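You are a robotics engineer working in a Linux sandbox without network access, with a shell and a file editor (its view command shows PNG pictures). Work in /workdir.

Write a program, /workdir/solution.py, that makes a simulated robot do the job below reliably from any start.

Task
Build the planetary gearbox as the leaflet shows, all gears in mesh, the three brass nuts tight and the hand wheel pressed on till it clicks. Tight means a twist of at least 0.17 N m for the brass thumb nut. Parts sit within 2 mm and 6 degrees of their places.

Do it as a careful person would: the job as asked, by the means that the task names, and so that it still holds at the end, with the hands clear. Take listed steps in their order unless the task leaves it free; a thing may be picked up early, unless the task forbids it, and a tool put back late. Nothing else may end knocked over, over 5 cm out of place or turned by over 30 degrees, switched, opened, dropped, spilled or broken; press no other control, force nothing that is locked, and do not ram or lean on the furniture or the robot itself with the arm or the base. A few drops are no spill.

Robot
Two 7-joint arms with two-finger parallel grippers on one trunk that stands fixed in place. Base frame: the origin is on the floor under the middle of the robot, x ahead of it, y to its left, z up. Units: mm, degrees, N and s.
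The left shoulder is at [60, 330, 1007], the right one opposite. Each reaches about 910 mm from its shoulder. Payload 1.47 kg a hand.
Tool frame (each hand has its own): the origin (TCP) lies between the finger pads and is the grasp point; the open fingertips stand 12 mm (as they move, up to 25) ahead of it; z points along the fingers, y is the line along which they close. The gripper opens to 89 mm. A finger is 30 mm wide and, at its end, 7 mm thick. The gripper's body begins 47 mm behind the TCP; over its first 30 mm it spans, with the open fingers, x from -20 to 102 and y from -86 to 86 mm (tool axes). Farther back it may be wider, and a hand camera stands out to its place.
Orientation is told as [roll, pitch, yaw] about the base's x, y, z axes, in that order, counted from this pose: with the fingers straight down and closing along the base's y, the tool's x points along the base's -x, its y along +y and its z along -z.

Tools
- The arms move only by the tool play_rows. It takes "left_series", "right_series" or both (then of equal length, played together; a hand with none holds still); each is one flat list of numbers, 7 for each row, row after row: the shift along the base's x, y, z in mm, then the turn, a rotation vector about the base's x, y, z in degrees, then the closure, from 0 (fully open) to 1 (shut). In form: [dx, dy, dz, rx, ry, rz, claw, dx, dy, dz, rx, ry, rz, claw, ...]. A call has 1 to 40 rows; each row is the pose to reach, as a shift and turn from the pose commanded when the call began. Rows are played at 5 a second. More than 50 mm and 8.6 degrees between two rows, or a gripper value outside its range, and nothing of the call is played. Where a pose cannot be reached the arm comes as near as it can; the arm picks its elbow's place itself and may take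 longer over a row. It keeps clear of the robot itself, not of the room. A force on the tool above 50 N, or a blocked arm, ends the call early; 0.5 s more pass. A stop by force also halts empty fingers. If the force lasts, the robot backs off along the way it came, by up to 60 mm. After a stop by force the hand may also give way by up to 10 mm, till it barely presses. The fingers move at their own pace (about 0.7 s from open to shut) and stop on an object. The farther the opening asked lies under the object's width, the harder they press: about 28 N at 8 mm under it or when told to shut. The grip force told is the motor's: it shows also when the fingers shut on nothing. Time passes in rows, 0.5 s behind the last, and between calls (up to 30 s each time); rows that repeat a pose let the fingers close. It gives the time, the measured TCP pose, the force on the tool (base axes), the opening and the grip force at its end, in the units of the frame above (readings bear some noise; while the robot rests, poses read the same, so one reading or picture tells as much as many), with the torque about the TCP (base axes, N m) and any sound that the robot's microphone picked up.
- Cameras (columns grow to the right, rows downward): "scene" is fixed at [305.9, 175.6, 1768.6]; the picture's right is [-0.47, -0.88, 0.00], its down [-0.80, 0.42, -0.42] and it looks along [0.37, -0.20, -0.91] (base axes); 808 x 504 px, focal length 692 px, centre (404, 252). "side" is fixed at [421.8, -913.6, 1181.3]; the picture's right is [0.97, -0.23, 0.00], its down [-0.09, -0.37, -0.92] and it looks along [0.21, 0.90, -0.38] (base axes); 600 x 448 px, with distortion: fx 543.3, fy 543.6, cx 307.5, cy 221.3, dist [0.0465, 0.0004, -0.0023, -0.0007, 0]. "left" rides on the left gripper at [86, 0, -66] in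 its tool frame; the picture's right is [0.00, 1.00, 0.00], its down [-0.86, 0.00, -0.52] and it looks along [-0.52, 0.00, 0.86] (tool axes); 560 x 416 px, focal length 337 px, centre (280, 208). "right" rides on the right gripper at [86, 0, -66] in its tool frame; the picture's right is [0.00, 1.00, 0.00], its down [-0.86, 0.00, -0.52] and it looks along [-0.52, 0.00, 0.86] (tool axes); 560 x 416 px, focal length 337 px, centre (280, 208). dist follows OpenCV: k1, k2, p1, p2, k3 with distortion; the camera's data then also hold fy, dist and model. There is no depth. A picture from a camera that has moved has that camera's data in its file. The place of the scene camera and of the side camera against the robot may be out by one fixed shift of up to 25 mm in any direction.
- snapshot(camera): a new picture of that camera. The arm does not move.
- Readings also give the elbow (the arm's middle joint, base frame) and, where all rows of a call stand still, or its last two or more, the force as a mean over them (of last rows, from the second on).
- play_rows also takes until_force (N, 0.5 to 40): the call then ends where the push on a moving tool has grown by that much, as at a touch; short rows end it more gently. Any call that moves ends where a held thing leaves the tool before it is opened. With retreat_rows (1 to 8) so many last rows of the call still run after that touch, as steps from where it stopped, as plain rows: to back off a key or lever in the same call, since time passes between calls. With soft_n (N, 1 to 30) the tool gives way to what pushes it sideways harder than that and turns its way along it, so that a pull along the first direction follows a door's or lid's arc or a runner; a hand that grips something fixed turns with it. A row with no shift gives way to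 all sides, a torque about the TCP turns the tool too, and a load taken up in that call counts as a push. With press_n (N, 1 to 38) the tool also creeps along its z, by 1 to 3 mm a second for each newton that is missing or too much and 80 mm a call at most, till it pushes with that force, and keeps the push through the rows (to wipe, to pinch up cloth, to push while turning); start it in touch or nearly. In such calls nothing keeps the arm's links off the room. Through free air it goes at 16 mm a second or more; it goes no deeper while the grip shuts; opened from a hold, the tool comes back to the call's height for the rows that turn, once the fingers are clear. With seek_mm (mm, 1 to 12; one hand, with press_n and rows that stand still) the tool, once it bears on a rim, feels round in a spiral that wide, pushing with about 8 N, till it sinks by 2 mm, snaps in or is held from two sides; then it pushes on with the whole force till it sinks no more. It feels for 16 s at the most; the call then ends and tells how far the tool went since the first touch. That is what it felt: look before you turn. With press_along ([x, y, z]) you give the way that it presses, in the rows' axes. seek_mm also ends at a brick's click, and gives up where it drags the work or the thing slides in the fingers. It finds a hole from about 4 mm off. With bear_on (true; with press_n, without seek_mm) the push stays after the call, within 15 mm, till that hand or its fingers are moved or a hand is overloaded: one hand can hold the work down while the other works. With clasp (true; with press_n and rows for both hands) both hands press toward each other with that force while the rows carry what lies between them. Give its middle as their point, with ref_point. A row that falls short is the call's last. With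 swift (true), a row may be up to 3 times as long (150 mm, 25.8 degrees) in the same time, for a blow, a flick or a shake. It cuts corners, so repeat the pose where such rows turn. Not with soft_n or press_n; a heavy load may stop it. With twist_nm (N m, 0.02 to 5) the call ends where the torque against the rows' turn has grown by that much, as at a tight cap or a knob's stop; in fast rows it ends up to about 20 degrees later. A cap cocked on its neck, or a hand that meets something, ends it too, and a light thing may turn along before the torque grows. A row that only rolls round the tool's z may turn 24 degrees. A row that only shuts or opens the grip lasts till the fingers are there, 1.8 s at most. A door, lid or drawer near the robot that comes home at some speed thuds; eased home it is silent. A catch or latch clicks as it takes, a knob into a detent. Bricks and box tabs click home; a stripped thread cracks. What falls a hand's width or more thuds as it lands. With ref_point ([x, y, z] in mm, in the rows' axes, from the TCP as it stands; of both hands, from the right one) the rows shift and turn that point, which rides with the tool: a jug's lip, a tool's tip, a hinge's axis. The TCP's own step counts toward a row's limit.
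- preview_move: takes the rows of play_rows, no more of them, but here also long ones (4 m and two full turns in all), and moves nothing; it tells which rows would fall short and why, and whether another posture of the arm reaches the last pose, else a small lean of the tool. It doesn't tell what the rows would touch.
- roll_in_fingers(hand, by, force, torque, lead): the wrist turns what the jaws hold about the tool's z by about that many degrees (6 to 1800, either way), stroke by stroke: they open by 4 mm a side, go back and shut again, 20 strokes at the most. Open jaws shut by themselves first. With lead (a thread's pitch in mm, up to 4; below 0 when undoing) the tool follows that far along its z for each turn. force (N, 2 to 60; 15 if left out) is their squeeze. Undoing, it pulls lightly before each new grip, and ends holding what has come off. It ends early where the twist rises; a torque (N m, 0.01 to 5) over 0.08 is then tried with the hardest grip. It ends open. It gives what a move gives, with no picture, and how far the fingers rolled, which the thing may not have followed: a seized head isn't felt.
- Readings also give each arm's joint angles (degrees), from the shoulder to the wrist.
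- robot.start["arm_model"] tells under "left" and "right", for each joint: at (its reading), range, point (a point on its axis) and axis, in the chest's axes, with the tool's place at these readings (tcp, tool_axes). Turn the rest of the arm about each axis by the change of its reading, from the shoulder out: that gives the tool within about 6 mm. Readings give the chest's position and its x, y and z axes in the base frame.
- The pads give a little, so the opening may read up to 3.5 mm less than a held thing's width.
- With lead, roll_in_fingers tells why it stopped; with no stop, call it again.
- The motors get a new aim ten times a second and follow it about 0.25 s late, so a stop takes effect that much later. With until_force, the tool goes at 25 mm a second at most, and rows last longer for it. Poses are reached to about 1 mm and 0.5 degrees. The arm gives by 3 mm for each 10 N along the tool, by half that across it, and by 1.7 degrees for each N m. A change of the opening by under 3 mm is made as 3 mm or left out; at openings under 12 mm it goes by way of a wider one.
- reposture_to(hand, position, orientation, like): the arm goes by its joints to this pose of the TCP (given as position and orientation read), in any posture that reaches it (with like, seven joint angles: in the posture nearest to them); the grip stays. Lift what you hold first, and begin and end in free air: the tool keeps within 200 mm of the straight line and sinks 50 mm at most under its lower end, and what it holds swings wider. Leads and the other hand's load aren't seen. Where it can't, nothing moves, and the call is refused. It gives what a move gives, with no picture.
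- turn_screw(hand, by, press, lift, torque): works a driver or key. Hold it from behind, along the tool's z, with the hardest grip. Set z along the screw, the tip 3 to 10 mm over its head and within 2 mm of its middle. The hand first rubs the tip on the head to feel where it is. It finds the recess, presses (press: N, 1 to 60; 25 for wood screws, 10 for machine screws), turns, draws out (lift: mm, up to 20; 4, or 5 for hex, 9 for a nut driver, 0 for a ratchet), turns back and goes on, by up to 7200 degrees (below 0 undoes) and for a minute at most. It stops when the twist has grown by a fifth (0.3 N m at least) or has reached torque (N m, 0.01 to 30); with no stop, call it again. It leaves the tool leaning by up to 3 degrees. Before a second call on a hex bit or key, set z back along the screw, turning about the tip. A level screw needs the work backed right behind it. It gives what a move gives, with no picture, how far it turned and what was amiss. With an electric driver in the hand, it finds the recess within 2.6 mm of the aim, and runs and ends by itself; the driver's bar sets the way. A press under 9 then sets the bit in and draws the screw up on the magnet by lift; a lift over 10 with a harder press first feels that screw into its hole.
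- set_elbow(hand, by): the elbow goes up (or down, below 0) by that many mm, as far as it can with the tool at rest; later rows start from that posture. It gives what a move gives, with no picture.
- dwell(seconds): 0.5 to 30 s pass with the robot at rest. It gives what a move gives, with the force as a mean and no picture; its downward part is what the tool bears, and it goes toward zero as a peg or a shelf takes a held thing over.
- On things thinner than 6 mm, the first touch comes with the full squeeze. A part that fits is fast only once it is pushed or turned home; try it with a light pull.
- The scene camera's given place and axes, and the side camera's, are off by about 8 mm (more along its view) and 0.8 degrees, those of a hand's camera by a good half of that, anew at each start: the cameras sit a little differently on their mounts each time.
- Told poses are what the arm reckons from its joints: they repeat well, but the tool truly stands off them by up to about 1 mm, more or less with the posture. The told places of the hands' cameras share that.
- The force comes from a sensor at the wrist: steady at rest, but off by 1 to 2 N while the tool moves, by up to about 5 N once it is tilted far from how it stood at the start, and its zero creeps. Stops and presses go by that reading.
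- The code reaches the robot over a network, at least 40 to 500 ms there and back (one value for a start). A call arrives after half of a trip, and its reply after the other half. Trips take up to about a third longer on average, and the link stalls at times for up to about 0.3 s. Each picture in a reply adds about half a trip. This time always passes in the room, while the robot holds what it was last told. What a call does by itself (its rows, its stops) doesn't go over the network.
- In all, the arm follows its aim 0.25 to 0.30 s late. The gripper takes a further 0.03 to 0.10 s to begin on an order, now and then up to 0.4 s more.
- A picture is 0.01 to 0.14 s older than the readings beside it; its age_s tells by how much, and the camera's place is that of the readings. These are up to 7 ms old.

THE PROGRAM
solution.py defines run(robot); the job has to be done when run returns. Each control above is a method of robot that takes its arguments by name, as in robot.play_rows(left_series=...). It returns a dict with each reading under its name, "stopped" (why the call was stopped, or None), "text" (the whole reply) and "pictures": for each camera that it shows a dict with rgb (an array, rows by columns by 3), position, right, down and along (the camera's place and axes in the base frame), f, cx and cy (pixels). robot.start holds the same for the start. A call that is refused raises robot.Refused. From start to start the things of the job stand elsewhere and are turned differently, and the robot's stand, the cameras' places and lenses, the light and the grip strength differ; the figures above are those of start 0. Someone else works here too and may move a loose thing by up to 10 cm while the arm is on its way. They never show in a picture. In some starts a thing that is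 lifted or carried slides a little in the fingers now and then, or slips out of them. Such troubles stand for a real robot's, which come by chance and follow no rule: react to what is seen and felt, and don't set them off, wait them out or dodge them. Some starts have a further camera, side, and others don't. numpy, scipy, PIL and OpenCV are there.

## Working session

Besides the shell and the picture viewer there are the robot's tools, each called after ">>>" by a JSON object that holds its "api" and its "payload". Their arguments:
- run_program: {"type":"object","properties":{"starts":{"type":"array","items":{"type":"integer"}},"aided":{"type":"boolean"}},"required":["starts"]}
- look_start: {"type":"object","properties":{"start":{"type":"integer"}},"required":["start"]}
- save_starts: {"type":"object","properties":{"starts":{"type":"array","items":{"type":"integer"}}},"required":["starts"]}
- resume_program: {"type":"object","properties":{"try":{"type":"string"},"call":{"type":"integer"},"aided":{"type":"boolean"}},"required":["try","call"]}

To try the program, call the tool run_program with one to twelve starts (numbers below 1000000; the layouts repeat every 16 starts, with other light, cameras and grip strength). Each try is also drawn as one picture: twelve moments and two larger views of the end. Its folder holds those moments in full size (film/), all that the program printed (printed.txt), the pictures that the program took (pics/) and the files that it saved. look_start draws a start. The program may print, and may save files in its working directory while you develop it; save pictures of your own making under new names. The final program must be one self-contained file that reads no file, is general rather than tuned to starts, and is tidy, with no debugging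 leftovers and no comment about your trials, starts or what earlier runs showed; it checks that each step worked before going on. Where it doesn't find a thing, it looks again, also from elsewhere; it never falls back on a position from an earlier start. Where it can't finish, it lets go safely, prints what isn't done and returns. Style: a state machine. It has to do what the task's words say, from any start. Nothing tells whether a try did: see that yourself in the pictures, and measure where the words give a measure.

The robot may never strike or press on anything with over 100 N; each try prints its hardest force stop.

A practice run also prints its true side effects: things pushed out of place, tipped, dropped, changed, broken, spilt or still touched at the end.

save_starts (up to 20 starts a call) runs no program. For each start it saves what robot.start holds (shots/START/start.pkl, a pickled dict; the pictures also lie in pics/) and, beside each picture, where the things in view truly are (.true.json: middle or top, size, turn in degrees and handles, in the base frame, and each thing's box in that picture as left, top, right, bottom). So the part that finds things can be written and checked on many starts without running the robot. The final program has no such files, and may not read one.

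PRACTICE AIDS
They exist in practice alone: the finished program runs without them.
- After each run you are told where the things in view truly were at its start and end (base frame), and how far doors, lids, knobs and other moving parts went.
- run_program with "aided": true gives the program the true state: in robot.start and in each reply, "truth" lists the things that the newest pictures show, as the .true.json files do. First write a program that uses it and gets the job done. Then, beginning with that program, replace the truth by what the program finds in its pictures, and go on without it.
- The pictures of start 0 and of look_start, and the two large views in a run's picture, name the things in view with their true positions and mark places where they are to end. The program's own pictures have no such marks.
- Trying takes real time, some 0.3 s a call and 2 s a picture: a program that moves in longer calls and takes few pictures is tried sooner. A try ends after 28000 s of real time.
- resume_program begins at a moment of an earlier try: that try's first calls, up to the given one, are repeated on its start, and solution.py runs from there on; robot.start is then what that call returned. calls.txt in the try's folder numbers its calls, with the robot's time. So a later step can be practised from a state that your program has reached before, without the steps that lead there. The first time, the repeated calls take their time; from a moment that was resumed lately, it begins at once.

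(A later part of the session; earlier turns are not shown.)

>>> {"api": "run_program", "payload": {"starts": [0,1,3,4,5,7,8,9,10,11,12]}}

```text
start 0: the program ran to its end; ended at 3568 s after 1024 calls; force stops 2, the hardest at 50 N; side effects: none; picture: runs/029_start0/film.png
truly, at the start (base frame, mm): gearbox base middle [715.0, -70.0, 796.0], turned -90.0 degrees; large bearing middle [638.0, -250.0, 758.0], turned -5.0 degrees; output carrier middle [812.0, -235.0, 771.0], turned -98.0 degrees; middle carrier middle [775.0, -430.0, 754.0], turned -84.0 degrees; planet gear middle [553.0, 82.0, 759.0], turned -173.0 degrees; planet gear middle [663.0, 179.0, 759.0], turned 100.0 degrees; planet gear middle [530.0, 135.0, 745.0], turned 161.0 degrees; planet gear middle [623.0, 272.0, 745.0], turned -153.0 degrees; planet gear middle [581.0, 228.0, 759.0], turned 10.0 degrees; planet gear middle [604.0, 80.0, 759.0], turned -5.0 degrees; ring gear middle [762.0, 293.0, 756.0], turned -24.0 degrees; ring gear middle [750.0, 130.0, 763.0], turned -1.0 degrees; input sun gear middle [602.0, -23.0, 778.0], turned 128.0 degrees; gearbox cover middle [785.0, -328.0, 761.0], turned -90.0 degrees; small bearing middle [748.0, -192.0, 757.0], turned -41.0 degrees; shaft spacer middle [658.0, -204.0, 759.0], turned -68.0 degrees
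truly, at the end (base frame, mm): gearbox base middle [617.0, -26.0, 796.0], turned -90.0 degrees; large bearing middle [618.0, -26.0, 787.0], turned -19.0 degrees; output carrier middle [618.0, -26.0, 790.0], turned 120.0 degrees; middle carrier middle [618.0, -27.0, 811.0], turned 118.0 degrees; planet gear middle [607.0, -7.0, 802.0], turned 136.0 degrees; planet gear middle [608.0, -8.0, 820.0], turned 72.0 degrees; planet gear middle [640.0, -26.0, 802.0], turned 171.0 degrees; planet gear middle [607.0, -45.0, 820.0], turned -15.0 degrees; planet gear middle [640.0, -28.0, 820.0], turned 31.0 degrees; planet gear middle [607.0, -45.0, 802.0], turned -17.0 degrees; ring gear middle [624.0, -25.0, 799.0], turned -89.0 degrees; ring gear middle [614.0, -20.0, 818.0], turned 30.0 degrees; input sun gear middle [618.0, -26.0, 839.0], turned -59.0 degrees; gearbox cover middle [624.0, -26.0, 834.0], turned -89.0 degrees; small bearing middle [618.0, -26.0, 839.0], turned -29.0 degrees; shaft spacer middle [618.0, -26.0, 848.0], turned -58.0 degrees
fit_part: the right arm did not get through
fit_part: dropped on purpose
fit_part: the ring does not go in
fit_part: dropped on purpose
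fit_part: dropped on purpose
fit_part: dropped on purpose
The gearbox is built.

start 1: the program ran to its end; ended at 2761 s after 892 calls; force stops 0; side effects: none; picture: runs/029_start1/film.png
truly, at the start (base frame, mm): gearbox base middle [715.0, -120.0, 796.0], turned -90.0 degrees; large bearing middle [816.0, -182.0, 758.0], turned 16.0 degrees; output carrier middle [788.0, -255.0, 773.0], turned -65.0 degrees; middle carrier middle [660.0, -301.0, 768.0], turned 139.0 degrees; planet gear middle [527.0, 116.0, 745.0], turned 17.0 degrees; planet gear middle [769.0, 230.0, 745.0], turned -59.0 degrees; planet gear middle [701.0, 163.0, 759.0], turned -61.0 degrees; planet gear middle [617.0, 229.0, 745.0], turned -75.0 degrees; planet gear middle [626.0, 167.0, 759.0], turned -30.0 degrees; planet gear middle [604.0, 30.0, 759.0], turned -5.0 degrees; ring gear middle [783.0, 142.0, 763.0], turned -90.0 degrees; ring gear middle [796.0, 31.0, 763.0], turned 87.0 degrees; input sun gear middle [529.0, -252.0, 764.0], turned 67.0 degrees; gearbox cover middle [801.0, -468.0, 757.0], turned 30.0 degrees; small bearing middle [560.0, -76.0, 757.0], turned 135.0 degrees; shaft spacer middle [527.0, 39.0, 745.0], turned 153.0 degrees
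truly, at the end (base frame, mm): gearbox base middle [616.0, 29.0, 796.0], turned -90.0 degrees; large bearing middle [616.0, 29.0, 787.0], turned 61.0 degrees; output carrier middle [616.0, 28.0, 790.0], turned 0.0 degrees; middle carrier middle [616.0, 29.0, 811.0], turned 119.0 degrees; planet gear middle [605.0, 9.0, 802.0], turned -137.0 degrees; planet gear middle [605.0, 10.0, 820.0], turned 46.0 degrees; planet gear middle [638.0, 28.0, 802.0], turned 17.0 degrees; planet gear middle [605.0, 47.0, 820.0], turned -46.0 degrees; planet gear middle [605.0, 47.0, 802.0], turned -74.0 degrees; planet gear middle [637.0, 29.0, 820.0], turned 17.0 degrees; ring gear middle [622.0, 29.0, 799.0], turned -90.0 degrees; ring gear middle [612.0, 23.0, 818.0], turned 150.0 degrees; input sun gear middle [615.0, 28.0, 839.0], turned 89.0 degrees; gearbox cover middle [622.0, 29.0, 834.0], turned -90.0 degrees; small bearing middle [615.0, 28.0, 839.0], turned 150.0 degrees; shaft spacer middle [615.0, 28.0, 848.0], turned -88.0 degrees
fit_part: dropped on purpose
move_part: the ring is no longer where it was
fit_part: dropped on purpose
fit_part: the ring does not go in
fit_part: dropped on purpose
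fit_part: dropped on purpose
check: the nut is not in its place
fit_part: dropped on purpose
The gearbox is built.

start 3: the program ran to its end; ended at 1328 s after 521 calls; force stops 0; side effects: gb planet on the floor; gb planet on the floor; picture: runs/029_start3/film.png
truly, at the start (base frame, mm): gearbox base middle [715.0, -120.0, 796.0], turned -90.0 degrees; large bearing middle [680.0, -256.0, 758.0], turned -137.0 degrees; output carrier middle [806.0, -285.0, 771.0], turned -134.0 degrees; middle carrier middle [722.0, -487.0, 754.0], turned 69.0 degrees; planet gear middle [755.0, 227.0, 745.0], turned 114.0 degrees; planet gear middle [702.0, 102.0, 759.0], turned -59.0 degrees; planet gear middle [811.0, -187.0, 759.0], turned 142.0 degrees; planet gear middle [615.0, 230.0, 745.0], turned 68.0 degrees; planet gear middle [549.0, 243.0, 745.0], turned -55.0 degrees; planet gear middle [604.0, 30.0, 759.0], turned -5.0 degrees; ring gear middle [783.0, 142.0, 763.0], turned -90.0 degrees; ring gear middle [783.0, 17.0, 763.0], turned -90.0 degrees; input sun gear middle [617.0, -273.0, 778.0], turned -147.0 degrees; gearbox cover middle [785.0, -378.0, 761.0], turned -90.0 degrees; small bearing middle [532.0, -267.0, 743.0], turned 144.0 degrees; shaft spacer middle [531.0, -308.0, 745.0], turned 31.0 degrees
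truly, at the end (base frame, mm): 
fit_part: dropped on purpose
fit_part: dropped on purpose
fit_part: dropped on purpose
Not done: the planet is not fitted; the planet is not fitted; the ring is not fitted; the input sun is not fitted; the cover is not fitted; the small bearing is not fitted; the nut is not fitted; the nut is not fitted; the nut is not fitted; the spacer is not fitted; the hand wheel is not fitted

start 4: the program ran to its end; ended at 2149 s after 700 calls; force stops 2, the hardest at 50 N; side effects: none; picture: runs/029_start4/film.png
truly, at the start (base frame, mm): gearbox base middle [715.0, -170.0, 796.0], turned -90.0 degrees; large bearing middle [600.0, -85.0, 758.0], turned -90.0 degrees; output carrier middle [557.0, -480.0, 771.0], turned 158.0 degrees; middle carrier middle [686.0, -278.0, 768.0], turned -85.0 degrees; planet gear middle [668.0, 110.0, 759.0], turned -90.0 degrees; planet gear middle [574.0, 33.0, 759.0], turned 36.0 degrees; planet gear middle [578.0, -128.0, 759.0], turned -178.0 degrees; planet gear middle [569.0, 94.0, 759.0], turned -23.0 degrees; planet gear middle [587.0, 177.0, 745.0], turned -166.0 degrees; planet gear middle [604.0, -20.0, 759.0], turned -5.0 degrees; ring gear middle [767.0, 128.0, 763.0], turned 144.0 degrees; ring gear middle [795.0, -27.0, 763.0], turned -2.0 degrees; input sun gear middle [624.0, -298.0, 778.0], turned -46.0 degrees; gearbox cover middle [794.0, -471.0, 761.0], turned 1.0 degrees; small bearing middle [636.0, -377.0, 757.0], turned -149.0 degrees; shaft spacer middle [843.0, -225.0, 759.0], turned -176.0 degrees
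truly, at the end (base frame, mm): gearbox base middle [617.0, -116.0, 796.0], turned -90.0 degrees; large bearing middle [616.0, -116.0, 787.0], turned -115.0 degrees; output carrier middle [617.0, -116.0, 790.0], turned -121.0 degrees; middle carrier middle [617.0, -115.0, 811.0], turned -119.0 degrees; planet gear middle [605.0, -96.0, 820.0], turned -122.0 degrees; planet gear middle [606.0, -97.0, 802.0], turned -44.0 degrees; planet gear middle [638.0, -116.0, 802.0], turned -77.0 degrees; planet gear middle [606.0, -133.0, 820.0], turned -67.0 degrees; planet gear middle [638.0, -114.0, 820.0], turned 136.0 degrees; planet gear middle [605.0, -134.0, 802.0], turned -12.0 degrees; ring gear middle [592.0, -166.0, 799.0], turned 151.0 degrees; ring gear middle [613.0, -110.0, 799.0], turned 30.0 degrees; input sun gear middle [624.0, -298.0, 778.0], turned -46.0 degrees; gearbox cover middle [794.0, -471.0, 761.0], turned 1.0 degrees; small bearing middle [636.0, -377.0, 757.0], turned -149.0 degrees; shaft spacer middle [843.0, -225.0, 759.0], turned -176.0 degrees
fit_part: dropped on purpose
fit_part: the right arm did not get through
fit_part: dropped on purpose
Not done: the ring is not fitted; the input sun is not fitted; the cover is not fitted; the small bearing is not fitted; the nut is not fitted; the nut is not fitted; the nut is not fitted; the spacer is not fitted; the hand wheel is not fitted

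start 5: the program ran to its end; ended at 2947 s after 900 calls; force stops 0; side effects: none; picture: runs/029_start5/film.png
truly, at the start (base frame, mm): gearbox base middle [715.0, -20.0, 796.0], turned -90.0 degrees; large bearing middle [545.0, 138.0, 754.0], turned -144.0 degrees; output carrier middle [804.0, -182.0, 771.0], turned 121.0 degrees; middle carrier middle [695.0, -155.0, 768.0], turned -100.0 degrees; planet gear middle [776.0, 342.0, 745.0], turned -130.0 degrees; planet gear middle [700.0, 150.0, 759.0], turned -81.0 degrees; planet gear middle [599.0, -109.0, 759.0], turned -144.0 degrees; planet gear middle [553.0, 328.0, 745.0], turned -159.0 degrees; planet gear middle [633.0, 220.0, 759.0], turned 168.0 degrees; planet gear middle [604.0, 130.0, 759.0], turned -5.0 degrees; ring gear middle [783.0, 242.0, 763.0], turned -90.0 degrees; ring gear middle [783.0, 117.0, 763.0], turned -90.0 degrees; input sun gear middle [648.0, -394.0, 764.0], turned 106.0 degrees; gearbox cover middle [766.0, -341.0, 762.0], turned 67.0 degrees; small bearing middle [581.0, -294.0, 757.0], turned 123.0 degrees; shaft spacer middle [644.0, 170.0, 759.0], turned -62.0 degrees
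truly, at the end (base frame, mm): gearbox base middle [629.0, 21.0, 796.0], turned -90.0 degrees; large bearing middle [629.0, 21.0, 787.0], turned -97.0 degrees; output carrier middle [629.0, 21.0, 790.0], turned -120.0 degrees; middle carrier middle [630.0, 20.0, 811.0], turned -117.0 degrees; planet gear middle [621.0, 1.0, 820.0], turned -90.0 degrees; planet gear middle [651.0, 21.0, 802.0], turned -76.0 degrees; planet gear middle [619.0, 2.0, 802.0], turned -139.0 degrees; planet gear middle [651.0, 21.0, 821.0], turned -105.0 degrees; planet gear middle [619.0, 39.0, 820.0], turned 138.0 degrees; planet gear middle [618.0, 39.0, 802.0], turned -14.0 degrees; ring gear middle [636.0, 21.0, 818.0], turned -90.0 degrees; ring gear middle [636.0, 20.0, 799.0], turned -90.0 degrees; input sun gear middle [630.0, 21.0, 839.0], turned 150.0 degrees; gearbox cover middle [626.0, 15.0, 834.0], turned 150.0 degrees; small bearing middle [630.0, 21.0, 839.0], turned 150.0 degrees; shaft spacer middle [630.0, 21.0, 848.0], turned -63.0 degrees
fit_part: dropped on purpose
fit_part: dropped on purpose
fit_part: dropped on purpose
fit_part: dropped on purpose
tighten_nut: the nut has not come tight
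fit_part: dropped on purpose
move_part: the nut is no longer where it was
The gearbox is built.

start 7: the program ran to its end; ended at 3632 s after 1204 calls; force stops 0; side effects: none; picture: runs/029_start7/film.png
truly, at the start (base frame, mm): gearbox base middle [715.0, -70.0, 796.0], turned -90.0 degrees; large bearing middle [556.0, 96.0, 758.0], turned -87.0 degrees; output carrier middle [601.0, -117.0, 771.0], turned -6.0 degrees; middle carrier middle [695.0, -205.0, 768.0], turned -100.0 degrees; planet gear middle [663.0, 186.0, 759.0], turned -159.0 degrees; planet gear middle [608.0, 20.0, 759.0], turned 165.0 degrees; planet gear middle [816.0, -72.0, 759.0], turned -68.0 degrees; planet gear middle [637.0, 267.0, 745.0], turned -36.0 degrees; planet gear middle [584.0, 219.0, 759.0], turned 132.0 degrees; planet gear middle [604.0, 80.0, 759.0], turned -5.0 degrees; ring gear middle [777.0, 271.0, 759.0], turned -151.0 degrees; ring gear middle [783.0, 67.0, 763.0], turned -90.0 degrees; input sun gear middle [614.0, -422.0, 764.0], turned -66.0 degrees; gearbox cover middle [806.0, -395.0, 760.0], turned 77.0 degrees; small bearing middle [543.0, -50.0, 751.0], turned 81.0 degrees; shaft spacer middle [760.0, -270.0, 759.0], turned 76.0 degrees
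truly, at the end (base frame, mm): gearbox base middle [642.0, -77.0, 796.0], turned -90.0 degrees; large bearing middle [642.0, -77.0, 787.0], turned -134.0 degrees; output carrier middle [642.0, -77.0, 790.0], turned 0.0 degrees; middle carrier middle [641.0, -77.0, 811.0], turned -119.0 degrees; planet gear middle [631.0, -58.0, 820.0], turned -166.0 degrees; planet gear middle [631.0, -95.0, 802.0], turned 133.0 degrees; planet gear middle [631.0, -58.0, 802.0], turned -106.0 degrees; planet gear middle [663.0, -76.0, 820.0], turned -14.0 degrees; planet gear middle [631.0, -95.0, 820.0], turned 45.0 degrees; planet gear middle [663.0, -77.0, 802.0], turned -163.0 degrees; ring gear middle [639.0, -82.0, 818.0], turned 150.0 degrees; ring gear middle [648.0, -76.0, 799.0], turned -90.0 degrees; input sun gear middle [641.0, -77.0, 839.0], turned -30.0 degrees; gearbox cover middle [638.0, -83.0, 834.0], turned 150.0 degrees; small bearing middle [642.0, -77.0, 839.0], turned -138.0 degrees; shaft spacer middle [620.0, -64.0, 838.0], turned 83.0 degrees
fit_part: dropped on purpose
fit_part: dropped on purpose
fit_part: the left arm did not get through
fit_part: the ring does not go in
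fit_part: the ring does not go in
fit_part: dropped on purpose
fit_part: dropped on purpose
fit_part: dropped on purpose
Not done: the spacer is not fitted; the hand wheel is not fitted

start 8: the program ran to its end; ended at 2391 s after 820 calls; force stops 0; side effects: none; picture: runs/029_start8/film.png
truly, at the start (base frame, mm): gearbox base middle [715.0, -70.0, 796.0], turned -90.0 degrees; large bearing middle [527.0, 157.0, 744.0], turned 13.0 degrees; output carrier middle [678.0, -198.0, 771.0], turned 93.0 degrees; middle carrier middle [752.0, -286.0, 768.0], turned -91.0 degrees; planet gear middle [819.0, -49.0, 759.0], turned -85.0 degrees; planet gear middle [764.0, 167.0, 759.0], turned -81.0 degrees; planet gear middle [616.0, -27.0, 759.0], turned -175.0 degrees; planet gear middle [574.0, 298.0, 745.0], turned 126.0 degrees; planet gear middle [541.0, 224.0, 752.0], turned -51.0 degrees; planet gear middle [604.0, 80.0, 759.0], turned -5.0 degrees; ring gear middle [750.0, 291.0, 757.0], turned -9.0 degrees; ring gear middle [783.0, 67.0, 763.0], turned -90.0 degrees; input sun gear middle [619.0, -105.0, 778.0], turned -15.0 degrees; gearbox cover middle [760.0, -407.0, 758.0], turned -25.0 degrees; small bearing middle [541.0, -103.0, 750.0], turned 48.0 degrees; shaft spacer middle [588.0, 135.0, 759.0], turned 64.0 degrees
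truly, at the end (base frame, mm): gearbox base middle [624.0, -16.0, 796.0], turned -90.0 degrees; large bearing middle [623.0, -16.0, 787.0], turned -35.0 degrees; output carrier middle [623.0, -15.0, 790.0], turned 121.0 degrees; middle carrier middle [623.0, -15.0, 811.0], turned -120.0 degrees; planet gear middle [612.0, 3.0, 802.0], turned 43.0 degrees; planet gear middle [612.0, 3.0, 820.0], turned -15.0 degrees; planet gear middle [644.0, -15.0, 802.0], turned 76.0 degrees; planet gear middle [613.0, -34.0, 820.0], turned 16.0 degrees; planet gear middle [645.0, -15.0, 820.0], turned -47.0 degrees; planet gear middle [613.0, -34.0, 802.0], turned -12.0 degrees; ring gear middle [620.0, -11.0, 818.0], turned 30.0 degrees; ring gear middle [630.0, -16.0, 799.0], turned -90.0 degrees; input sun gear middle [623.0, -16.0, 839.0], turned 1.0 degrees; gearbox cover middle [630.0, -16.0, 834.0], turned -90.0 degrees; small bearing middle [623.0, -16.0, 839.0], turned 60.0 degrees; shaft spacer middle [623.0, -16.0, 848.0], turned -12.0 degrees
fit_part: the left arm did not get through
fit_part: dropped on purpose
fit_part: dropped on purpose
fit_part: dropped on purpose
fit_part: dropped on purpose
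The gearbox is built.

start 9: the program ran to its end; ended at 2888 s after 924 calls; force stops 1, the hardest at 50 N; side effects: none; picture: runs/029_start9/film.png
truly, at the start (base frame, mm): gearbox base middle [698.0, 45.0, 796.0], turned -90.0 degrees; large bearing middle [569.0, 10.0, 758.0], turned -164.0 degrees; output carrier middle [772.0, -89.0, 773.0], turned -65.0 degrees; middle carrier middle [554.0, -260.0, 768.0], turned 177.0 degrees; planet gear middle [715.0, 328.0, 759.0], turned -80.0 degrees; planet gear middle [537.0, 189.0, 759.0], turned 57.0 degrees; planet gear middle [676.0, 218.0, 759.0], turned 131.0 degrees; planet gear middle [560.0, 322.0, 759.0], turned -114.0 degrees; planet gear middle [621.0, 293.0, 759.0], turned 73.0 degrees; planet gear middle [587.0, 195.0, 759.0], turned -5.0 degrees; ring gear middle [809.0, 378.0, 760.0], turned 144.0 degrees; ring gear middle [765.0, 183.0, 763.0], turned -90.0 degrees; input sun gear middle [717.0, -188.0, 778.0], turned -108.0 degrees; gearbox cover middle [766.0, -277.0, 761.0], turned -5.0 degrees; small bearing middle [530.0, -37.0, 751.0], turned 90.0 degrees; shaft spacer middle [802.0, 41.0, 759.0], turned -56.0 degrees
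truly, at the end (base frame, mm): gearbox base middle [598.0, 59.0, 796.0], turned -92.0 degrees; large bearing middle [598.0, 59.0, 787.0], turned -118.0 degrees; output carrier middle [598.0, 58.0, 790.0], turned -2.0 degrees; middle carrier middle [598.0, 58.0, 811.0], turned -121.0 degrees; planet gear middle [587.0, 40.0, 820.0], turned -21.0 degrees; planet gear middle [620.0, 58.0, 802.0], turned 75.0 degrees; planet gear middle [587.0, 40.0, 802.0], turned -170.0 degrees; planet gear middle [620.0, 58.0, 820.0], turned -109.0 degrees; planet gear middle [588.0, 77.0, 820.0], turned 44.0 degrees; planet gear middle [588.0, 77.0, 802.0], turned -16.0 degrees; ring gear middle [604.0, 58.0, 818.0], turned -92.0 degrees; ring gear middle [604.0, 58.0, 799.0], turned -92.0 degrees; input sun gear middle [598.0, 59.0, 839.0], turned -90.0 degrees; gearbox cover middle [595.0, 53.0, 834.0], turned 148.0 degrees; small bearing middle [599.0, 59.0, 839.0], turned 147.0 degrees; shaft spacer middle [574.0, 61.0, 838.0], turned -66.0 degrees
fetch: the large bearing is no longer where it was
fit_part: dropped on purpose
fit_part: dropped on purpose
fit_part: the left arm did not get through
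fit_part: dropped on purpose
fit_part: the ring does not go in
fit_part: dropped on purpose
fit_part: dropped on purpose
Not done: the spacer is not fitted; the hand wheel is not fitted

start 10: the program ran to its end; ended at 2728 s after 903 calls; force stops 0; side effects: none; picture: runs/029_start10/film.png
truly, at the start (base frame, mm): gearbox base middle [715.0, 30.0, 796.0], turned -90.0 degrees; large bearing middle [529.0, 120.0, 744.0], turned -115.0 degrees; output carrier middle [812.0, -80.0, 771.0], turned -93.0 degrees; middle carrier middle [718.0, -121.0, 768.0], turned 73.0 degrees; planet gear middle [551.0, 229.0, 759.0], turned -150.0 degrees; planet gear middle [668.0, 248.0, 759.0], turned -73.0 degrees; planet gear middle [668.0, 186.0, 759.0], turned -56.0 degrees; planet gear middle [593.0, 383.0, 745.0], turned 166.0 degrees; planet gear middle [619.0, 329.0, 759.0], turned -58.0 degrees; planet gear middle [604.0, 180.0, 759.0], turned -5.0 degrees; ring gear middle [749.0, 345.0, 763.0], turned -38.0 degrees; ring gear middle [783.0, 167.0, 763.0], turned -90.0 degrees; input sun gear middle [625.0, 91.0, 778.0], turned -128.0 degrees; gearbox cover middle [771.0, -229.0, 761.0], turned -99.0 degrees; small bearing middle [539.0, -21.0, 743.0], turned 96.0 degrees; shaft spacer middle [646.0, -242.0, 759.0], turned -93.0 degrees
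truly, at the end (base frame, mm): gearbox base middle [616.0, 15.0, 796.0], turned -92.0 degrees; large bearing middle [616.0, 15.0, 787.0], turned -46.0 degrees; output carrier middle [617.0, 15.0, 790.0], turned -1.0 degrees; middle carrier middle [616.0, 15.0, 811.0], turned 119.0 degrees; planet gear middle [605.0, -4.0, 802.0], turned 103.0 degrees; planet gear middle [606.0, 34.0, 820.0], turned -107.0 degrees; planet gear middle [638.0, 15.0, 802.0], turned -47.0 degrees; planet gear middle [605.0, -3.0, 820.0], turned 47.0 degrees; planet gear middle [638.0, 14.0, 820.0], turned -45.0 degrees; planet gear middle [606.0, 34.0, 802.0], turned -16.0 degrees; ring gear middle [623.0, 14.0, 818.0], turned -92.0 degrees; ring gear middle [623.0, 15.0, 799.0], turned -92.0 degrees; input sun gear middle [616.0, 15.0, 839.0], turned -124.0 degrees; gearbox cover middle [702.0, 132.0, 761.0], turned 18.0 degrees; small bearing middle [584.0, -361.0, 743.0], turned 92.0 degrees; shaft spacer middle [632.0, -385.0, 745.0], turned -117.0 degrees
fit_part: dropped on purpose
fit_part: dropped on purpose
fit_part: dropped on purpose
fit_part: dropped on purpose
fit_part: dropped on purpose
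move_part: the right arm did not get through
Not done: the cover is not fitted; the small bearing is not fitted; the nut is not fitted; the nut is not fitted; the nut is not fitted; the spacer is not fitted; the hand wheel is not fitted

start 11: the program ran to its end; ended at 3099 s after 973 calls; force stops 0; side effects: none; picture: runs/029_start11/film.png
truly, at the start (base frame, mm): gearbox base middle [715.0, -70.0, 796.0], turned -90.0 degrees; large bearing middle [552.0, 109.0, 758.0], turned 40.0 degrees; output carrier middle [683.0, -274.0, 771.0], turned -69.0 degrees; middle carrier middle [592.0, -16.0, 768.0], turned -44.0 degrees; planet gear middle [706.0, 163.0, 759.0], turned 11.0 degrees; planet gear middle [823.0, -19.0, 759.0], turned -112.0 degrees; planet gear middle [631.0, -204.0, 759.0], turned -97.0 degrees; planet gear middle [554.0, 287.0, 745.0], turned -136.0 degrees; planet gear middle [624.0, 290.0, 745.0], turned 92.0 degrees; planet gear middle [604.0, 80.0, 759.0], turned -5.0 degrees; ring gear middle [795.0, 268.0, 760.0], turned -153.0 degrees; ring gear middle [783.0, 67.0, 763.0], turned -90.0 degrees; input sun gear middle [614.0, -412.0, 764.0], turned 2.0 degrees; gearbox cover middle [800.0, -378.0, 761.0], turned -85.0 degrees; small bearing middle [541.0, -147.0, 750.0], turned 55.0 degrees; shaft spacer middle [522.0, 169.0, 745.0], turned 58.0 degrees
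truly, at the end (base frame, mm): gearbox base middle [616.0, -35.0, 796.0], turned -91.0 degrees; large bearing middle [616.0, -36.0, 787.0], turned 0.0 degrees; output carrier middle [616.0, -36.0, 790.0], turned 1.0 degrees; middle carrier middle [616.0, -36.0, 811.0], turned 5.0 degrees; planet gear middle [604.0, -18.0, 820.0], turned -27.0 degrees; planet gear middle [637.0, -35.0, 802.0], turned -136.0 degrees; planet gear middle [606.0, -55.0, 802.0], turned -51.0 degrees; planet gear middle [607.0, -56.0, 820.0], turned 92.0 degrees; planet gear middle [638.0, -34.0, 820.0], turned 90.0 degrees; planet gear middle [605.0, -17.0, 802.0], turned -20.0 degrees; ring gear middle [613.0, -41.0, 818.0], turned 149.0 degrees; ring gear middle [623.0, -35.0, 799.0], turned -91.0 degrees; input sun gear middle [616.0, -35.0, 839.0], turned 114.0 degrees; gearbox cover middle [623.0, -35.0, 834.0], turned -91.0 degrees; small bearing middle [616.0, -35.0, 839.0], turned 24.0 degrees; shaft spacer middle [616.0, -35.0, 848.0], turned 26.0 degrees
fit_part: dropped on purpose
fit_part: dropped on purpose
fit_part: the ring does not go in
fit_part: dropped on purpose
fit_part: dropped on purpose
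fit_part: dropped on purpose
plan_move: there is no way to take the hand wheel
plan_move: there is no way to take the hand wheel
plan_move: there is no way to take the hand wheel
plan_move: there is no way to take the hand wheel
plan_move: there is no way to take the hand wheel
plan_move: there is no way to take the hand wheel
plan_move: there is no way to take the hand wheel
plan_move: there is no way to take the hand wheel
Not done: the hand wheel is not fitted

start 12: the program ran to its end; ended at 2784 s after 917 calls; force stops 0; side effects: none; picture: runs/029_start12/film.png
truly, at the start (base frame, mm): gearbox base middle [715.0, -70.0, 796.0], turned -90.0 degrees; large bearing middle [669.0, 123.0, 758.0], turned 180.0 degrees; output carrier middle [788.0, -205.0, 773.0], turned -65.0 degrees; middle carrier middle [695.0, -205.0, 768.0], turned -100.0 degrees; planet gear middle [668.0, 210.0, 759.0], turned -90.0 degrees; planet gear middle [595.0, -91.0, 759.0], turned -139.0 degrees; planet gear middle [543.0, 58.0, 753.0], turned 105.0 degrees; planet gear middle [559.0, 233.0, 759.0], turned 118.0 degrees; planet gear middle [579.0, 298.0, 745.0], turned -162.0 degrees; planet gear middle [604.0, 80.0, 759.0], turned -5.0 degrees; ring gear middle [829.0, 254.0, 759.0], turned -52.0 degrees; ring gear middle [783.0, 67.0, 763.0], turned -90.0 degrees; input sun gear middle [562.0, -287.0, 778.0], turned -148.0 degrees; gearbox cover middle [791.0, -425.0, 755.0], turned -154.0 degrees; small bearing middle [619.0, -135.0, 757.0], turned 73.0 degrees; shaft spacer middle [531.0, 144.0, 745.0], turned -16.0 degrees
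truly, at the end (base frame, mm): gearbox base middle [625.0, -30.0, 796.0], turned -90.0 degrees; large bearing middle [625.0, -30.0, 787.0], turned 45.0 degrees; output carrier middle [625.0, -29.0, 790.0], turned -14.0 degrees; middle carrier middle [626.0, -29.0, 811.0], turned -119.0 degrees; planet gear middle [614.0, -11.0, 820.0], turned -104.0 degrees; planet gear middle [610.0, -45.0, 802.0], turned 166.0 degrees; planet gear middle [646.0, -35.0, 802.0], turned 103.0 degrees; planet gear middle [647.0, -29.0, 820.0], turned 135.0 degrees; planet gear middle [615.0, -48.0, 820.0], turned 75.0 degrees; planet gear middle [619.0, -8.0, 802.0], turned -43.0 degrees; ring gear middle [631.0, -29.0, 818.0], turned -90.0 degrees; ring gear middle [631.0, -30.0, 799.0], turned -90.0 degrees; input sun gear middle [625.0, -30.0, 839.0], turned -119.0 degrees; gearbox cover middle [632.0, -29.0, 834.0], turned -90.0 degrees; small bearing middle [625.0, -30.0, 839.0], turned -149.0 degrees; shaft spacer middle [625.0, -30.0, 848.0], turned -73.0 degrees
fit_part: dropped on purpose
fit_part: the right arm did not get through
fit_part: dropped on purpose
check: the gearbox does not show as it should
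fit_part: dropped on purpose
fit_part: dropped on purpose
check: the gearbox does not show as it should
fit_part: the right arm did not get through
fit_part: the right arm did not get through
The gearbox is built.
```

```bash
cd /workdir/runs; for d in 029_start*; do echo "== $d"; grep -h "DROP \|ONBOX\|TROUBLE\|^CAP" $d/log.txt | grep -v "dropped on purpose" | sed 's/np.float[0-9]*//g' | cut -c1-130 | uniq -c | cut -c5-; done
```

```text
== 029_start0
  1 TROUBLE fit_part the right arm did not get through [0, 11]
  1   DROP ring [-10.5  38.6  15.9] 0 gap 70.8
  1 TROUBLE fit_part the ring does not go in [22, -10]
  1   DROP middle carrier [ 0.6 -0.8 10. ] 9 gap 47.6
  1   ONBOX middle carrier v139 ('[ 0.64  1.9  51.19] h125.5 t20.2', (0.87), (0.99))
  1   DROP input sun [-1.3 -2.1  9. ] -7 gap 0.0
  1   ONBOX input sun v191 ('[-4.14 -7.78 72.99] h66.7 t85.2', (0.73), (0.97))
  1   DROP nut [10.9 -8.8  6.5] 10 gap 14.0
== 029_start1
  1   DROP large bearing [-1.   0.1 16.5] -10 gap 22.1
  1   ONBOX large bearing v39 ('[ 0.18 -0.27 28.66] h0.2 t1.0', (0.89), (0.88))
  1 TROUBLE move_part the ring is no longer where it was [27, 0]
  1   DROP ring [-3.7 24.7 11.4] -3 gap 70.8
  1   ONBOX ring v93 ('[-7.34 35.3  31.74] h-2.6 t37.8', (0.66), (0.97))
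  1 TROUBLE fit_part the ring does not go in [28, 0]
  1   DROP ring [-5.3 -2.8 10.3] 8 gap 70.8
  1   ONBOX ring v162 ('[-5.79 -3.19 78.79] h111.7 t9.2', (0.74), (0.95))
  1   DROP cover [ 22.7 -10.6   7.6] -4 gap 21.6
  1 TROUBLE check the nut is not in its place [-6, 8]
  1   DROP nut [ 1.   0.1 16.4] 5 gap 13.7
== 029_start10
  1   DROP large bearing [-1.2  5.9  6.1] 1 gap 21.7
  1   ONBOX large bearing v43 ('[ 0.12  3.81 34.61] h15.4 t23.4', (0.83), (0.94))
  1   DROP planet [-1.7 -1.8 20.7] 5 gap 14.1
  1   ONBOX planet v86 ('[23.02 -0.51 47.17] h20.3 t2.1', (0.68), (0.94))
  1   DROP ring [ 1.3 -2.1 20.2] -1 gap 70.9
  1   ONBOX ring v110 ('[ 0.63  0.07 35.48] h0.1 t0.1', (0.76), (0.88))
  1   DROP input sun [-13.8  -2.5   9.4] -5 gap 7.6
  1   DROP cover [ 5.4  2.6 15.7] 5 gap 22.0
  1 TROUBLE move_part the right arm did not get through [-6, 7]
== 029_start11
  1   DROP large bearing [ 5.1 -3.1  6.8] -5 gap 21.6
  1   ONBOX large bearing v39 ('[ 5.3  -2.21 34.53] h-2.3 t24.2', (0.81), (0.95))
  1   DROP ring [-2.5 -0.1 10.2] -6 gap 70.7
  1   ONBOX ring v98 ('[-0.31  0.07 36.31] h19.0 t0.2', (0.75), (0.89))
  1 TROUBLE fit_part the ring does not go in [22, -12]
  1   DROP input sun [ 1.2  2.2 19.2] 2 gap 0.0
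  1   ONBOX input sun v173 ('[ 9.37 -0.42 73.19] h57.2 t84.9', (0.73), (0.98))
  1   DROP cover [ 5.4  2.6 10.9] 7 gap 22.0
  1   DROP hand wheel [-2.  -1.5  7.8] 6 gap 35.6
  1 TROUBLE plan_move there is no way to take the hand wheel [36, -11]
  1 TROUBLE plan_move there is no way to take the hand wheel [-4, -11]
  1 TROUBLE plan_move there is no way to take the hand wheel [16, -10]
  1 TROUBLE plan_move there is no way to take the hand wheel [5, -10]
  1 TROUBLE plan_move there is no way to take the hand wheel [-6, -10]
  1 TROUBLE plan_move there is no way to take the hand wheel [20, -10]
  1 TROUBLE plan_move there is no way to take the hand wheel [19, -9]
  1 TROUBLE plan_move there is no way to take the hand wheel [30, -9]
== 029_start12
  1   DROP large bearing [-1.5  5.8 18.3] -3 gap 21.3
  1   ONBOX large bearing v39 ('[-1.55  3.77 35.37] h10.8 t24.6', (0.74), (0.94))
  1 TROUBLE fit_part the right arm did not get through [-3, 147]
  1   DROP ring [-6.4 24.2  8.2] 5 gap 70.8
  1   ONBOX ring v102 ('[-6.   36.02 29.96] h114.4 t34.4', (0.64), (0.95))
  1 TROUBLE check the gearbox does not show as it should [16, 1]
  1   ONBOX ring v116 ('[-0.35  0.28 35.75] h-120.0 t0.4', (0.75), (0.91))
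  1   DROP input sun [ -5.8 -12.7   7.7] -7 gap 7.6
  1   DROP cover [-1.   0.1 13. ] -3 gap 22.1
  1   ONBOX cover v197 ('[-0.   -1.55 81.68] h-117.4 t9.3', (0.64), (0.95))
  1 TROUBLE check the gearbox does not show as it should [4, 1]
  1   ONBOX cover v205 ('[ 0.45 -1.5  81.91] h122.5 t9.2', (0.65), (0.95))
  1 TROUBLE fit_part the right arm did not get through [4, 2]
  1 TROUBLE fit_part the right arm did not get through [-6, 10]
== 029_start3
  1   DROP planet [-37.  -15.3  14.6] 9 gap 14.1
  1   ONBOX planet v64 None
  1   DROP middle carrier [-7.9 23.7  6.4] 8 gap 48.3
  1   ONBOX middle carrier v119 ('[-14.74  23.68  63.3 ] h120.0 t62.6', (0.81), (0.98))
  1   DROP planet [  3.6 -13.5   7.4] 10 gap 14.1
  1   ONBOX planet v148 None
== 029_start4
  1   DROP planet [  0.5 -25.   10.8] 10 gap 14.1
  1   ONBOX planet v67 ('[ 19.17 -52.56  12.42] h-1.8 t0.2', (0.78), (0.97))
  1 TROUBLE fit_part the right arm did not get through [-10, 13]
  1   DROP ring [-18.6 -16.7  21.1] -3 gap 70.7
  1   ONBOX ring v149 None
== 029_start5
  1   DROP large bearing [ 0.2 -2.5 13.9] 0 gap 22.1
  1   ONBOX large bearing v35 ('[ 0.36 -0.04 29.2 ] h0.7 t1.9', (0.88), (0.92))
  1   DROP planet [ 0.1 -1.  18.9] -5 gap 14.0
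  1   ONBOX planet v66 ('[ -9.04 -18.65  49.2 ] h57.8 t1.7', (0.66), (0.92))
  1   DROP input sun [ 4.1 -4.4 17.6] -7 gap 0.0
  1   ONBOX input sun v147 ('[ 5.9  -4.84 75.61] h37.6 t1.7', (0.65), (0.95))
  1   DROP small bearing [ 1.6 -2.  14.1] -4 gap 12.0
  1   ONBOX small bearing v176 ('[ 0.59  1.01 86.94] h4.9 t4.1', (0.81), (0.97))
  1 TROUBLE tighten_nut the nut has not come tight [31, 8]
  1   DROP nut [  2.  -13.9  20.1] 10 gap 14.0
  1 TROUBLE move_part the nut is no longer where it was [19, 4]
== 029_start7
  1   DROP planet [-24.8  -2.9   8.6] 2 gap 13.9
  1   ONBOX planet v65 ('[ 0.46  2.64 47.43] h68.1 t2.4', (0.56), (0.91))
  1   DROP planet [ 0.7  0.7 19.1] -9 gap 13.9
  1   ONBOX planet v116 ('[-11.25  19.29  62.47] h-0.3 t1.4', (0.7), (0.85))
  1 TROUBLE fit_part the left arm did not get through [6, -8]
  1 TROUBLE fit_part the ring does not go in [35, 7]
  1 TROUBLE fit_part the ring does not go in [13, -8]
  1   DROP small bearing [-13.5   3.9  14.8] -2 gap 11.5
  1   DROP nut [10.4 -9.4 15.5] 2 gap 13.7
  1   ONBOX nut v263 ('[-12.86  30.71  83.61] h-31.1 t38.0', (0.86), (0.99))
  1   DROP spacer [-21.   13.5  21.4] 6 gap 5.3
  1   ONBOX spacer v292 ('[-20.8   12.9   79.34] h12.1 t0.8', (0.84), (0.87))
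  1 CAP
== 029_start8
  1 TROUBLE fit_part the left arm did not get through [22, -3]
  1   DROP output carrier [ 5.  13.1 18. ] 5 gap 47.7
  1   ONBOX output carrier v59 ('[ 4.65 10.83 36.24] h112.5 t0.6', (0.82), (0.99))
  1   DROP planet [ -9.6 -10.2  16.5] -4 gap 14.1
  1   ONBOX planet v84 ('[ 11.96 -11.67  46.81] h10.8 t2.5', (0.64), (0.93))
  1   DROP cover [ 0.3 -1.  11.8] 2 gap 22.1
  1   ONBOX cover v186 ('[ 0.06  0.35 73.03] h-120.5 t0.6', (0.71), (0.95))
  1   DROP hand wheel [-14.1  37.4  15.8] -6 gap 35.3
  1   ONBOX hand wheel v249 ('[-14.9   37.63  95.11] h5.8 t0.3', (0.81), (1.0))
== 029_start9
  1 TROUBLE fetch the large bearing is no longer where it was [-13, 21]
  1   DROP large bearing [-24.2   6.4  11.2] 6 gap 21.1
  1   ONBOX large bearing v45 ('[-22.05   6.07  35.95] h1.1 t0.2', (0.9), (0.98))
  1   DROP middle carrier [ 5.9  0.9 17.2] -6 gap 47.7
  1   ONBOX middle carrier v102 ('[ 2.9  -1.5  51.74] h11.3 t20.3', (0.8), (0.98))
  1 TROUBLE fit_part the left arm did not get through [11, -7]
  1   DROP ring [ 6.7 39.4 10.3] -3 gap 70.7
  1   ONBOX ring v159 None
  1 TROUBLE fit_part the ring does not go in [8, -6]
  1   DROP small bearing [-21.2 -13.3  14.4] 1 gap 11.5
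  1   ONBOX small bearing v218 ('[-18.41 -13.88  83.91] h36.4 t24.7', (0.81), (0.98))
  1   DROP spacer [-25.   -0.2  15.8] -1 gap 4.0
  1   ONBOX spacer v271 ('[-20.79   1.38  80.2 ] h0.0 t0.7', (0.8), (0.95))
```

```bash
cd /workdir; ls dev dev/src; wc -l dev/src/*; cat dev/final.sh
```

```text
dev:
exp1.py
exp2.py
exp3.py
exp4.py
exp5.py
exp6.py
exp7.py
exp8.py
exp9.py
final.sh
fit0.py
found0.pkl
found1.pkl
found10.pkl
found11.pkl
found12.pkl
found13.pkl
found14.pkl
found15.pkl
found2.pkl
found3.pkl
found4.pkl
found5.pkl
found6.pkl
found7.pkl
found8.pkl
found9.pkl
lg
lib.py
m0left.pkl
m0right.pkl
m_base.py
m_base2.py
m_board.py
m_defs.py
m_grip.py
m_p2.py
m_parts.py
mk.sh
mkstate.py
mont.py
par.sh
pk.py
pm.py
py
src
src_023
src_025
src_027
src_028
src_029
state0.py
sub.py
t_cal.py
t_edge.py
t_exam.py
t_exam2.py
t_find.py
t_flip.py
t_insp.py
t_locate.py
t_mem.py
t_one.py
t_plan.py
t_reach.py
t_sight2.py
t_take.py
t_twist.py
x0.py
x1.py
x2.py
xdev.py
xrun.py

dev/src:
00_head.py
10_geom.py
20_models.py
30_vision.py
40_arm.py
50_bench.py
55_grasp.py
60_finding.py
70_setup.py
75_gearbox.py
80_skills.py
90_job.py
     9 dev/src/00_head.py
   106 dev/src/10_geom.py
   340 dev/src/20_models.py
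   216 dev/src/30_vision.py
   174 dev/src/40_arm.py
   209 dev/src/50_bench.py
   193 dev/src/55_grasp.py
   500 dev/src/60_finding.py
   206 dev/src/70_setup.py
   153 dev/src/75_gearbox.py
   410 dev/src/80_skills.py
   270 dev/src/90_job.py
  2786 total
#!/bin/sh
# final.sh [out] : join the sources into the finished program
python3 - "${1:-/workdir/solution.py}" <<'P'
import glob,sys
parts=[open(f).read().strip('\n') for f in sorted(glob.glob('/workdir/dev/src/*.py'))]
s=parts[0]+'\n\n'+'\n\n\n'.join(parts[1:])+'\n'
compile(s,'s','exec'); open(sys.argv[1],'w').write(s)
P
12 parallel starts at 419MB each were cut off (4GB box); now 226MB. run 021_start36 clean success.
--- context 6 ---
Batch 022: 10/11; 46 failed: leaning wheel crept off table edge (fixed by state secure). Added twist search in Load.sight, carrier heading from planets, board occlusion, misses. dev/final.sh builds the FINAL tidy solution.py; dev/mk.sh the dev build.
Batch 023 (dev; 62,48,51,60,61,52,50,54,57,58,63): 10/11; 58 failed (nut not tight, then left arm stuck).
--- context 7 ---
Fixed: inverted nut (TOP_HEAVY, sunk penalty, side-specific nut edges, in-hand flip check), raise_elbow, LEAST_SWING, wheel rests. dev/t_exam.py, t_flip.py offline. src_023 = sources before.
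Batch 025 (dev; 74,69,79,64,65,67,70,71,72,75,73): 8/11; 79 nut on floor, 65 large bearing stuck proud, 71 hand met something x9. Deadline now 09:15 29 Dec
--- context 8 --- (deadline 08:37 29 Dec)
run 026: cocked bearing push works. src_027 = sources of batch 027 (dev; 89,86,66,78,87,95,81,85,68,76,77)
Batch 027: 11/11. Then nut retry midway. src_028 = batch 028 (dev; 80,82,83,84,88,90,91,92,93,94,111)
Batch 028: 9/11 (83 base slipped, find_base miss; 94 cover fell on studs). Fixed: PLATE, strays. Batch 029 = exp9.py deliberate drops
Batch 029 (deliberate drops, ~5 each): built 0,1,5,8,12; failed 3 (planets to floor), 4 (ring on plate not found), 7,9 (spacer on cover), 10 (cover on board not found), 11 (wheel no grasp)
```

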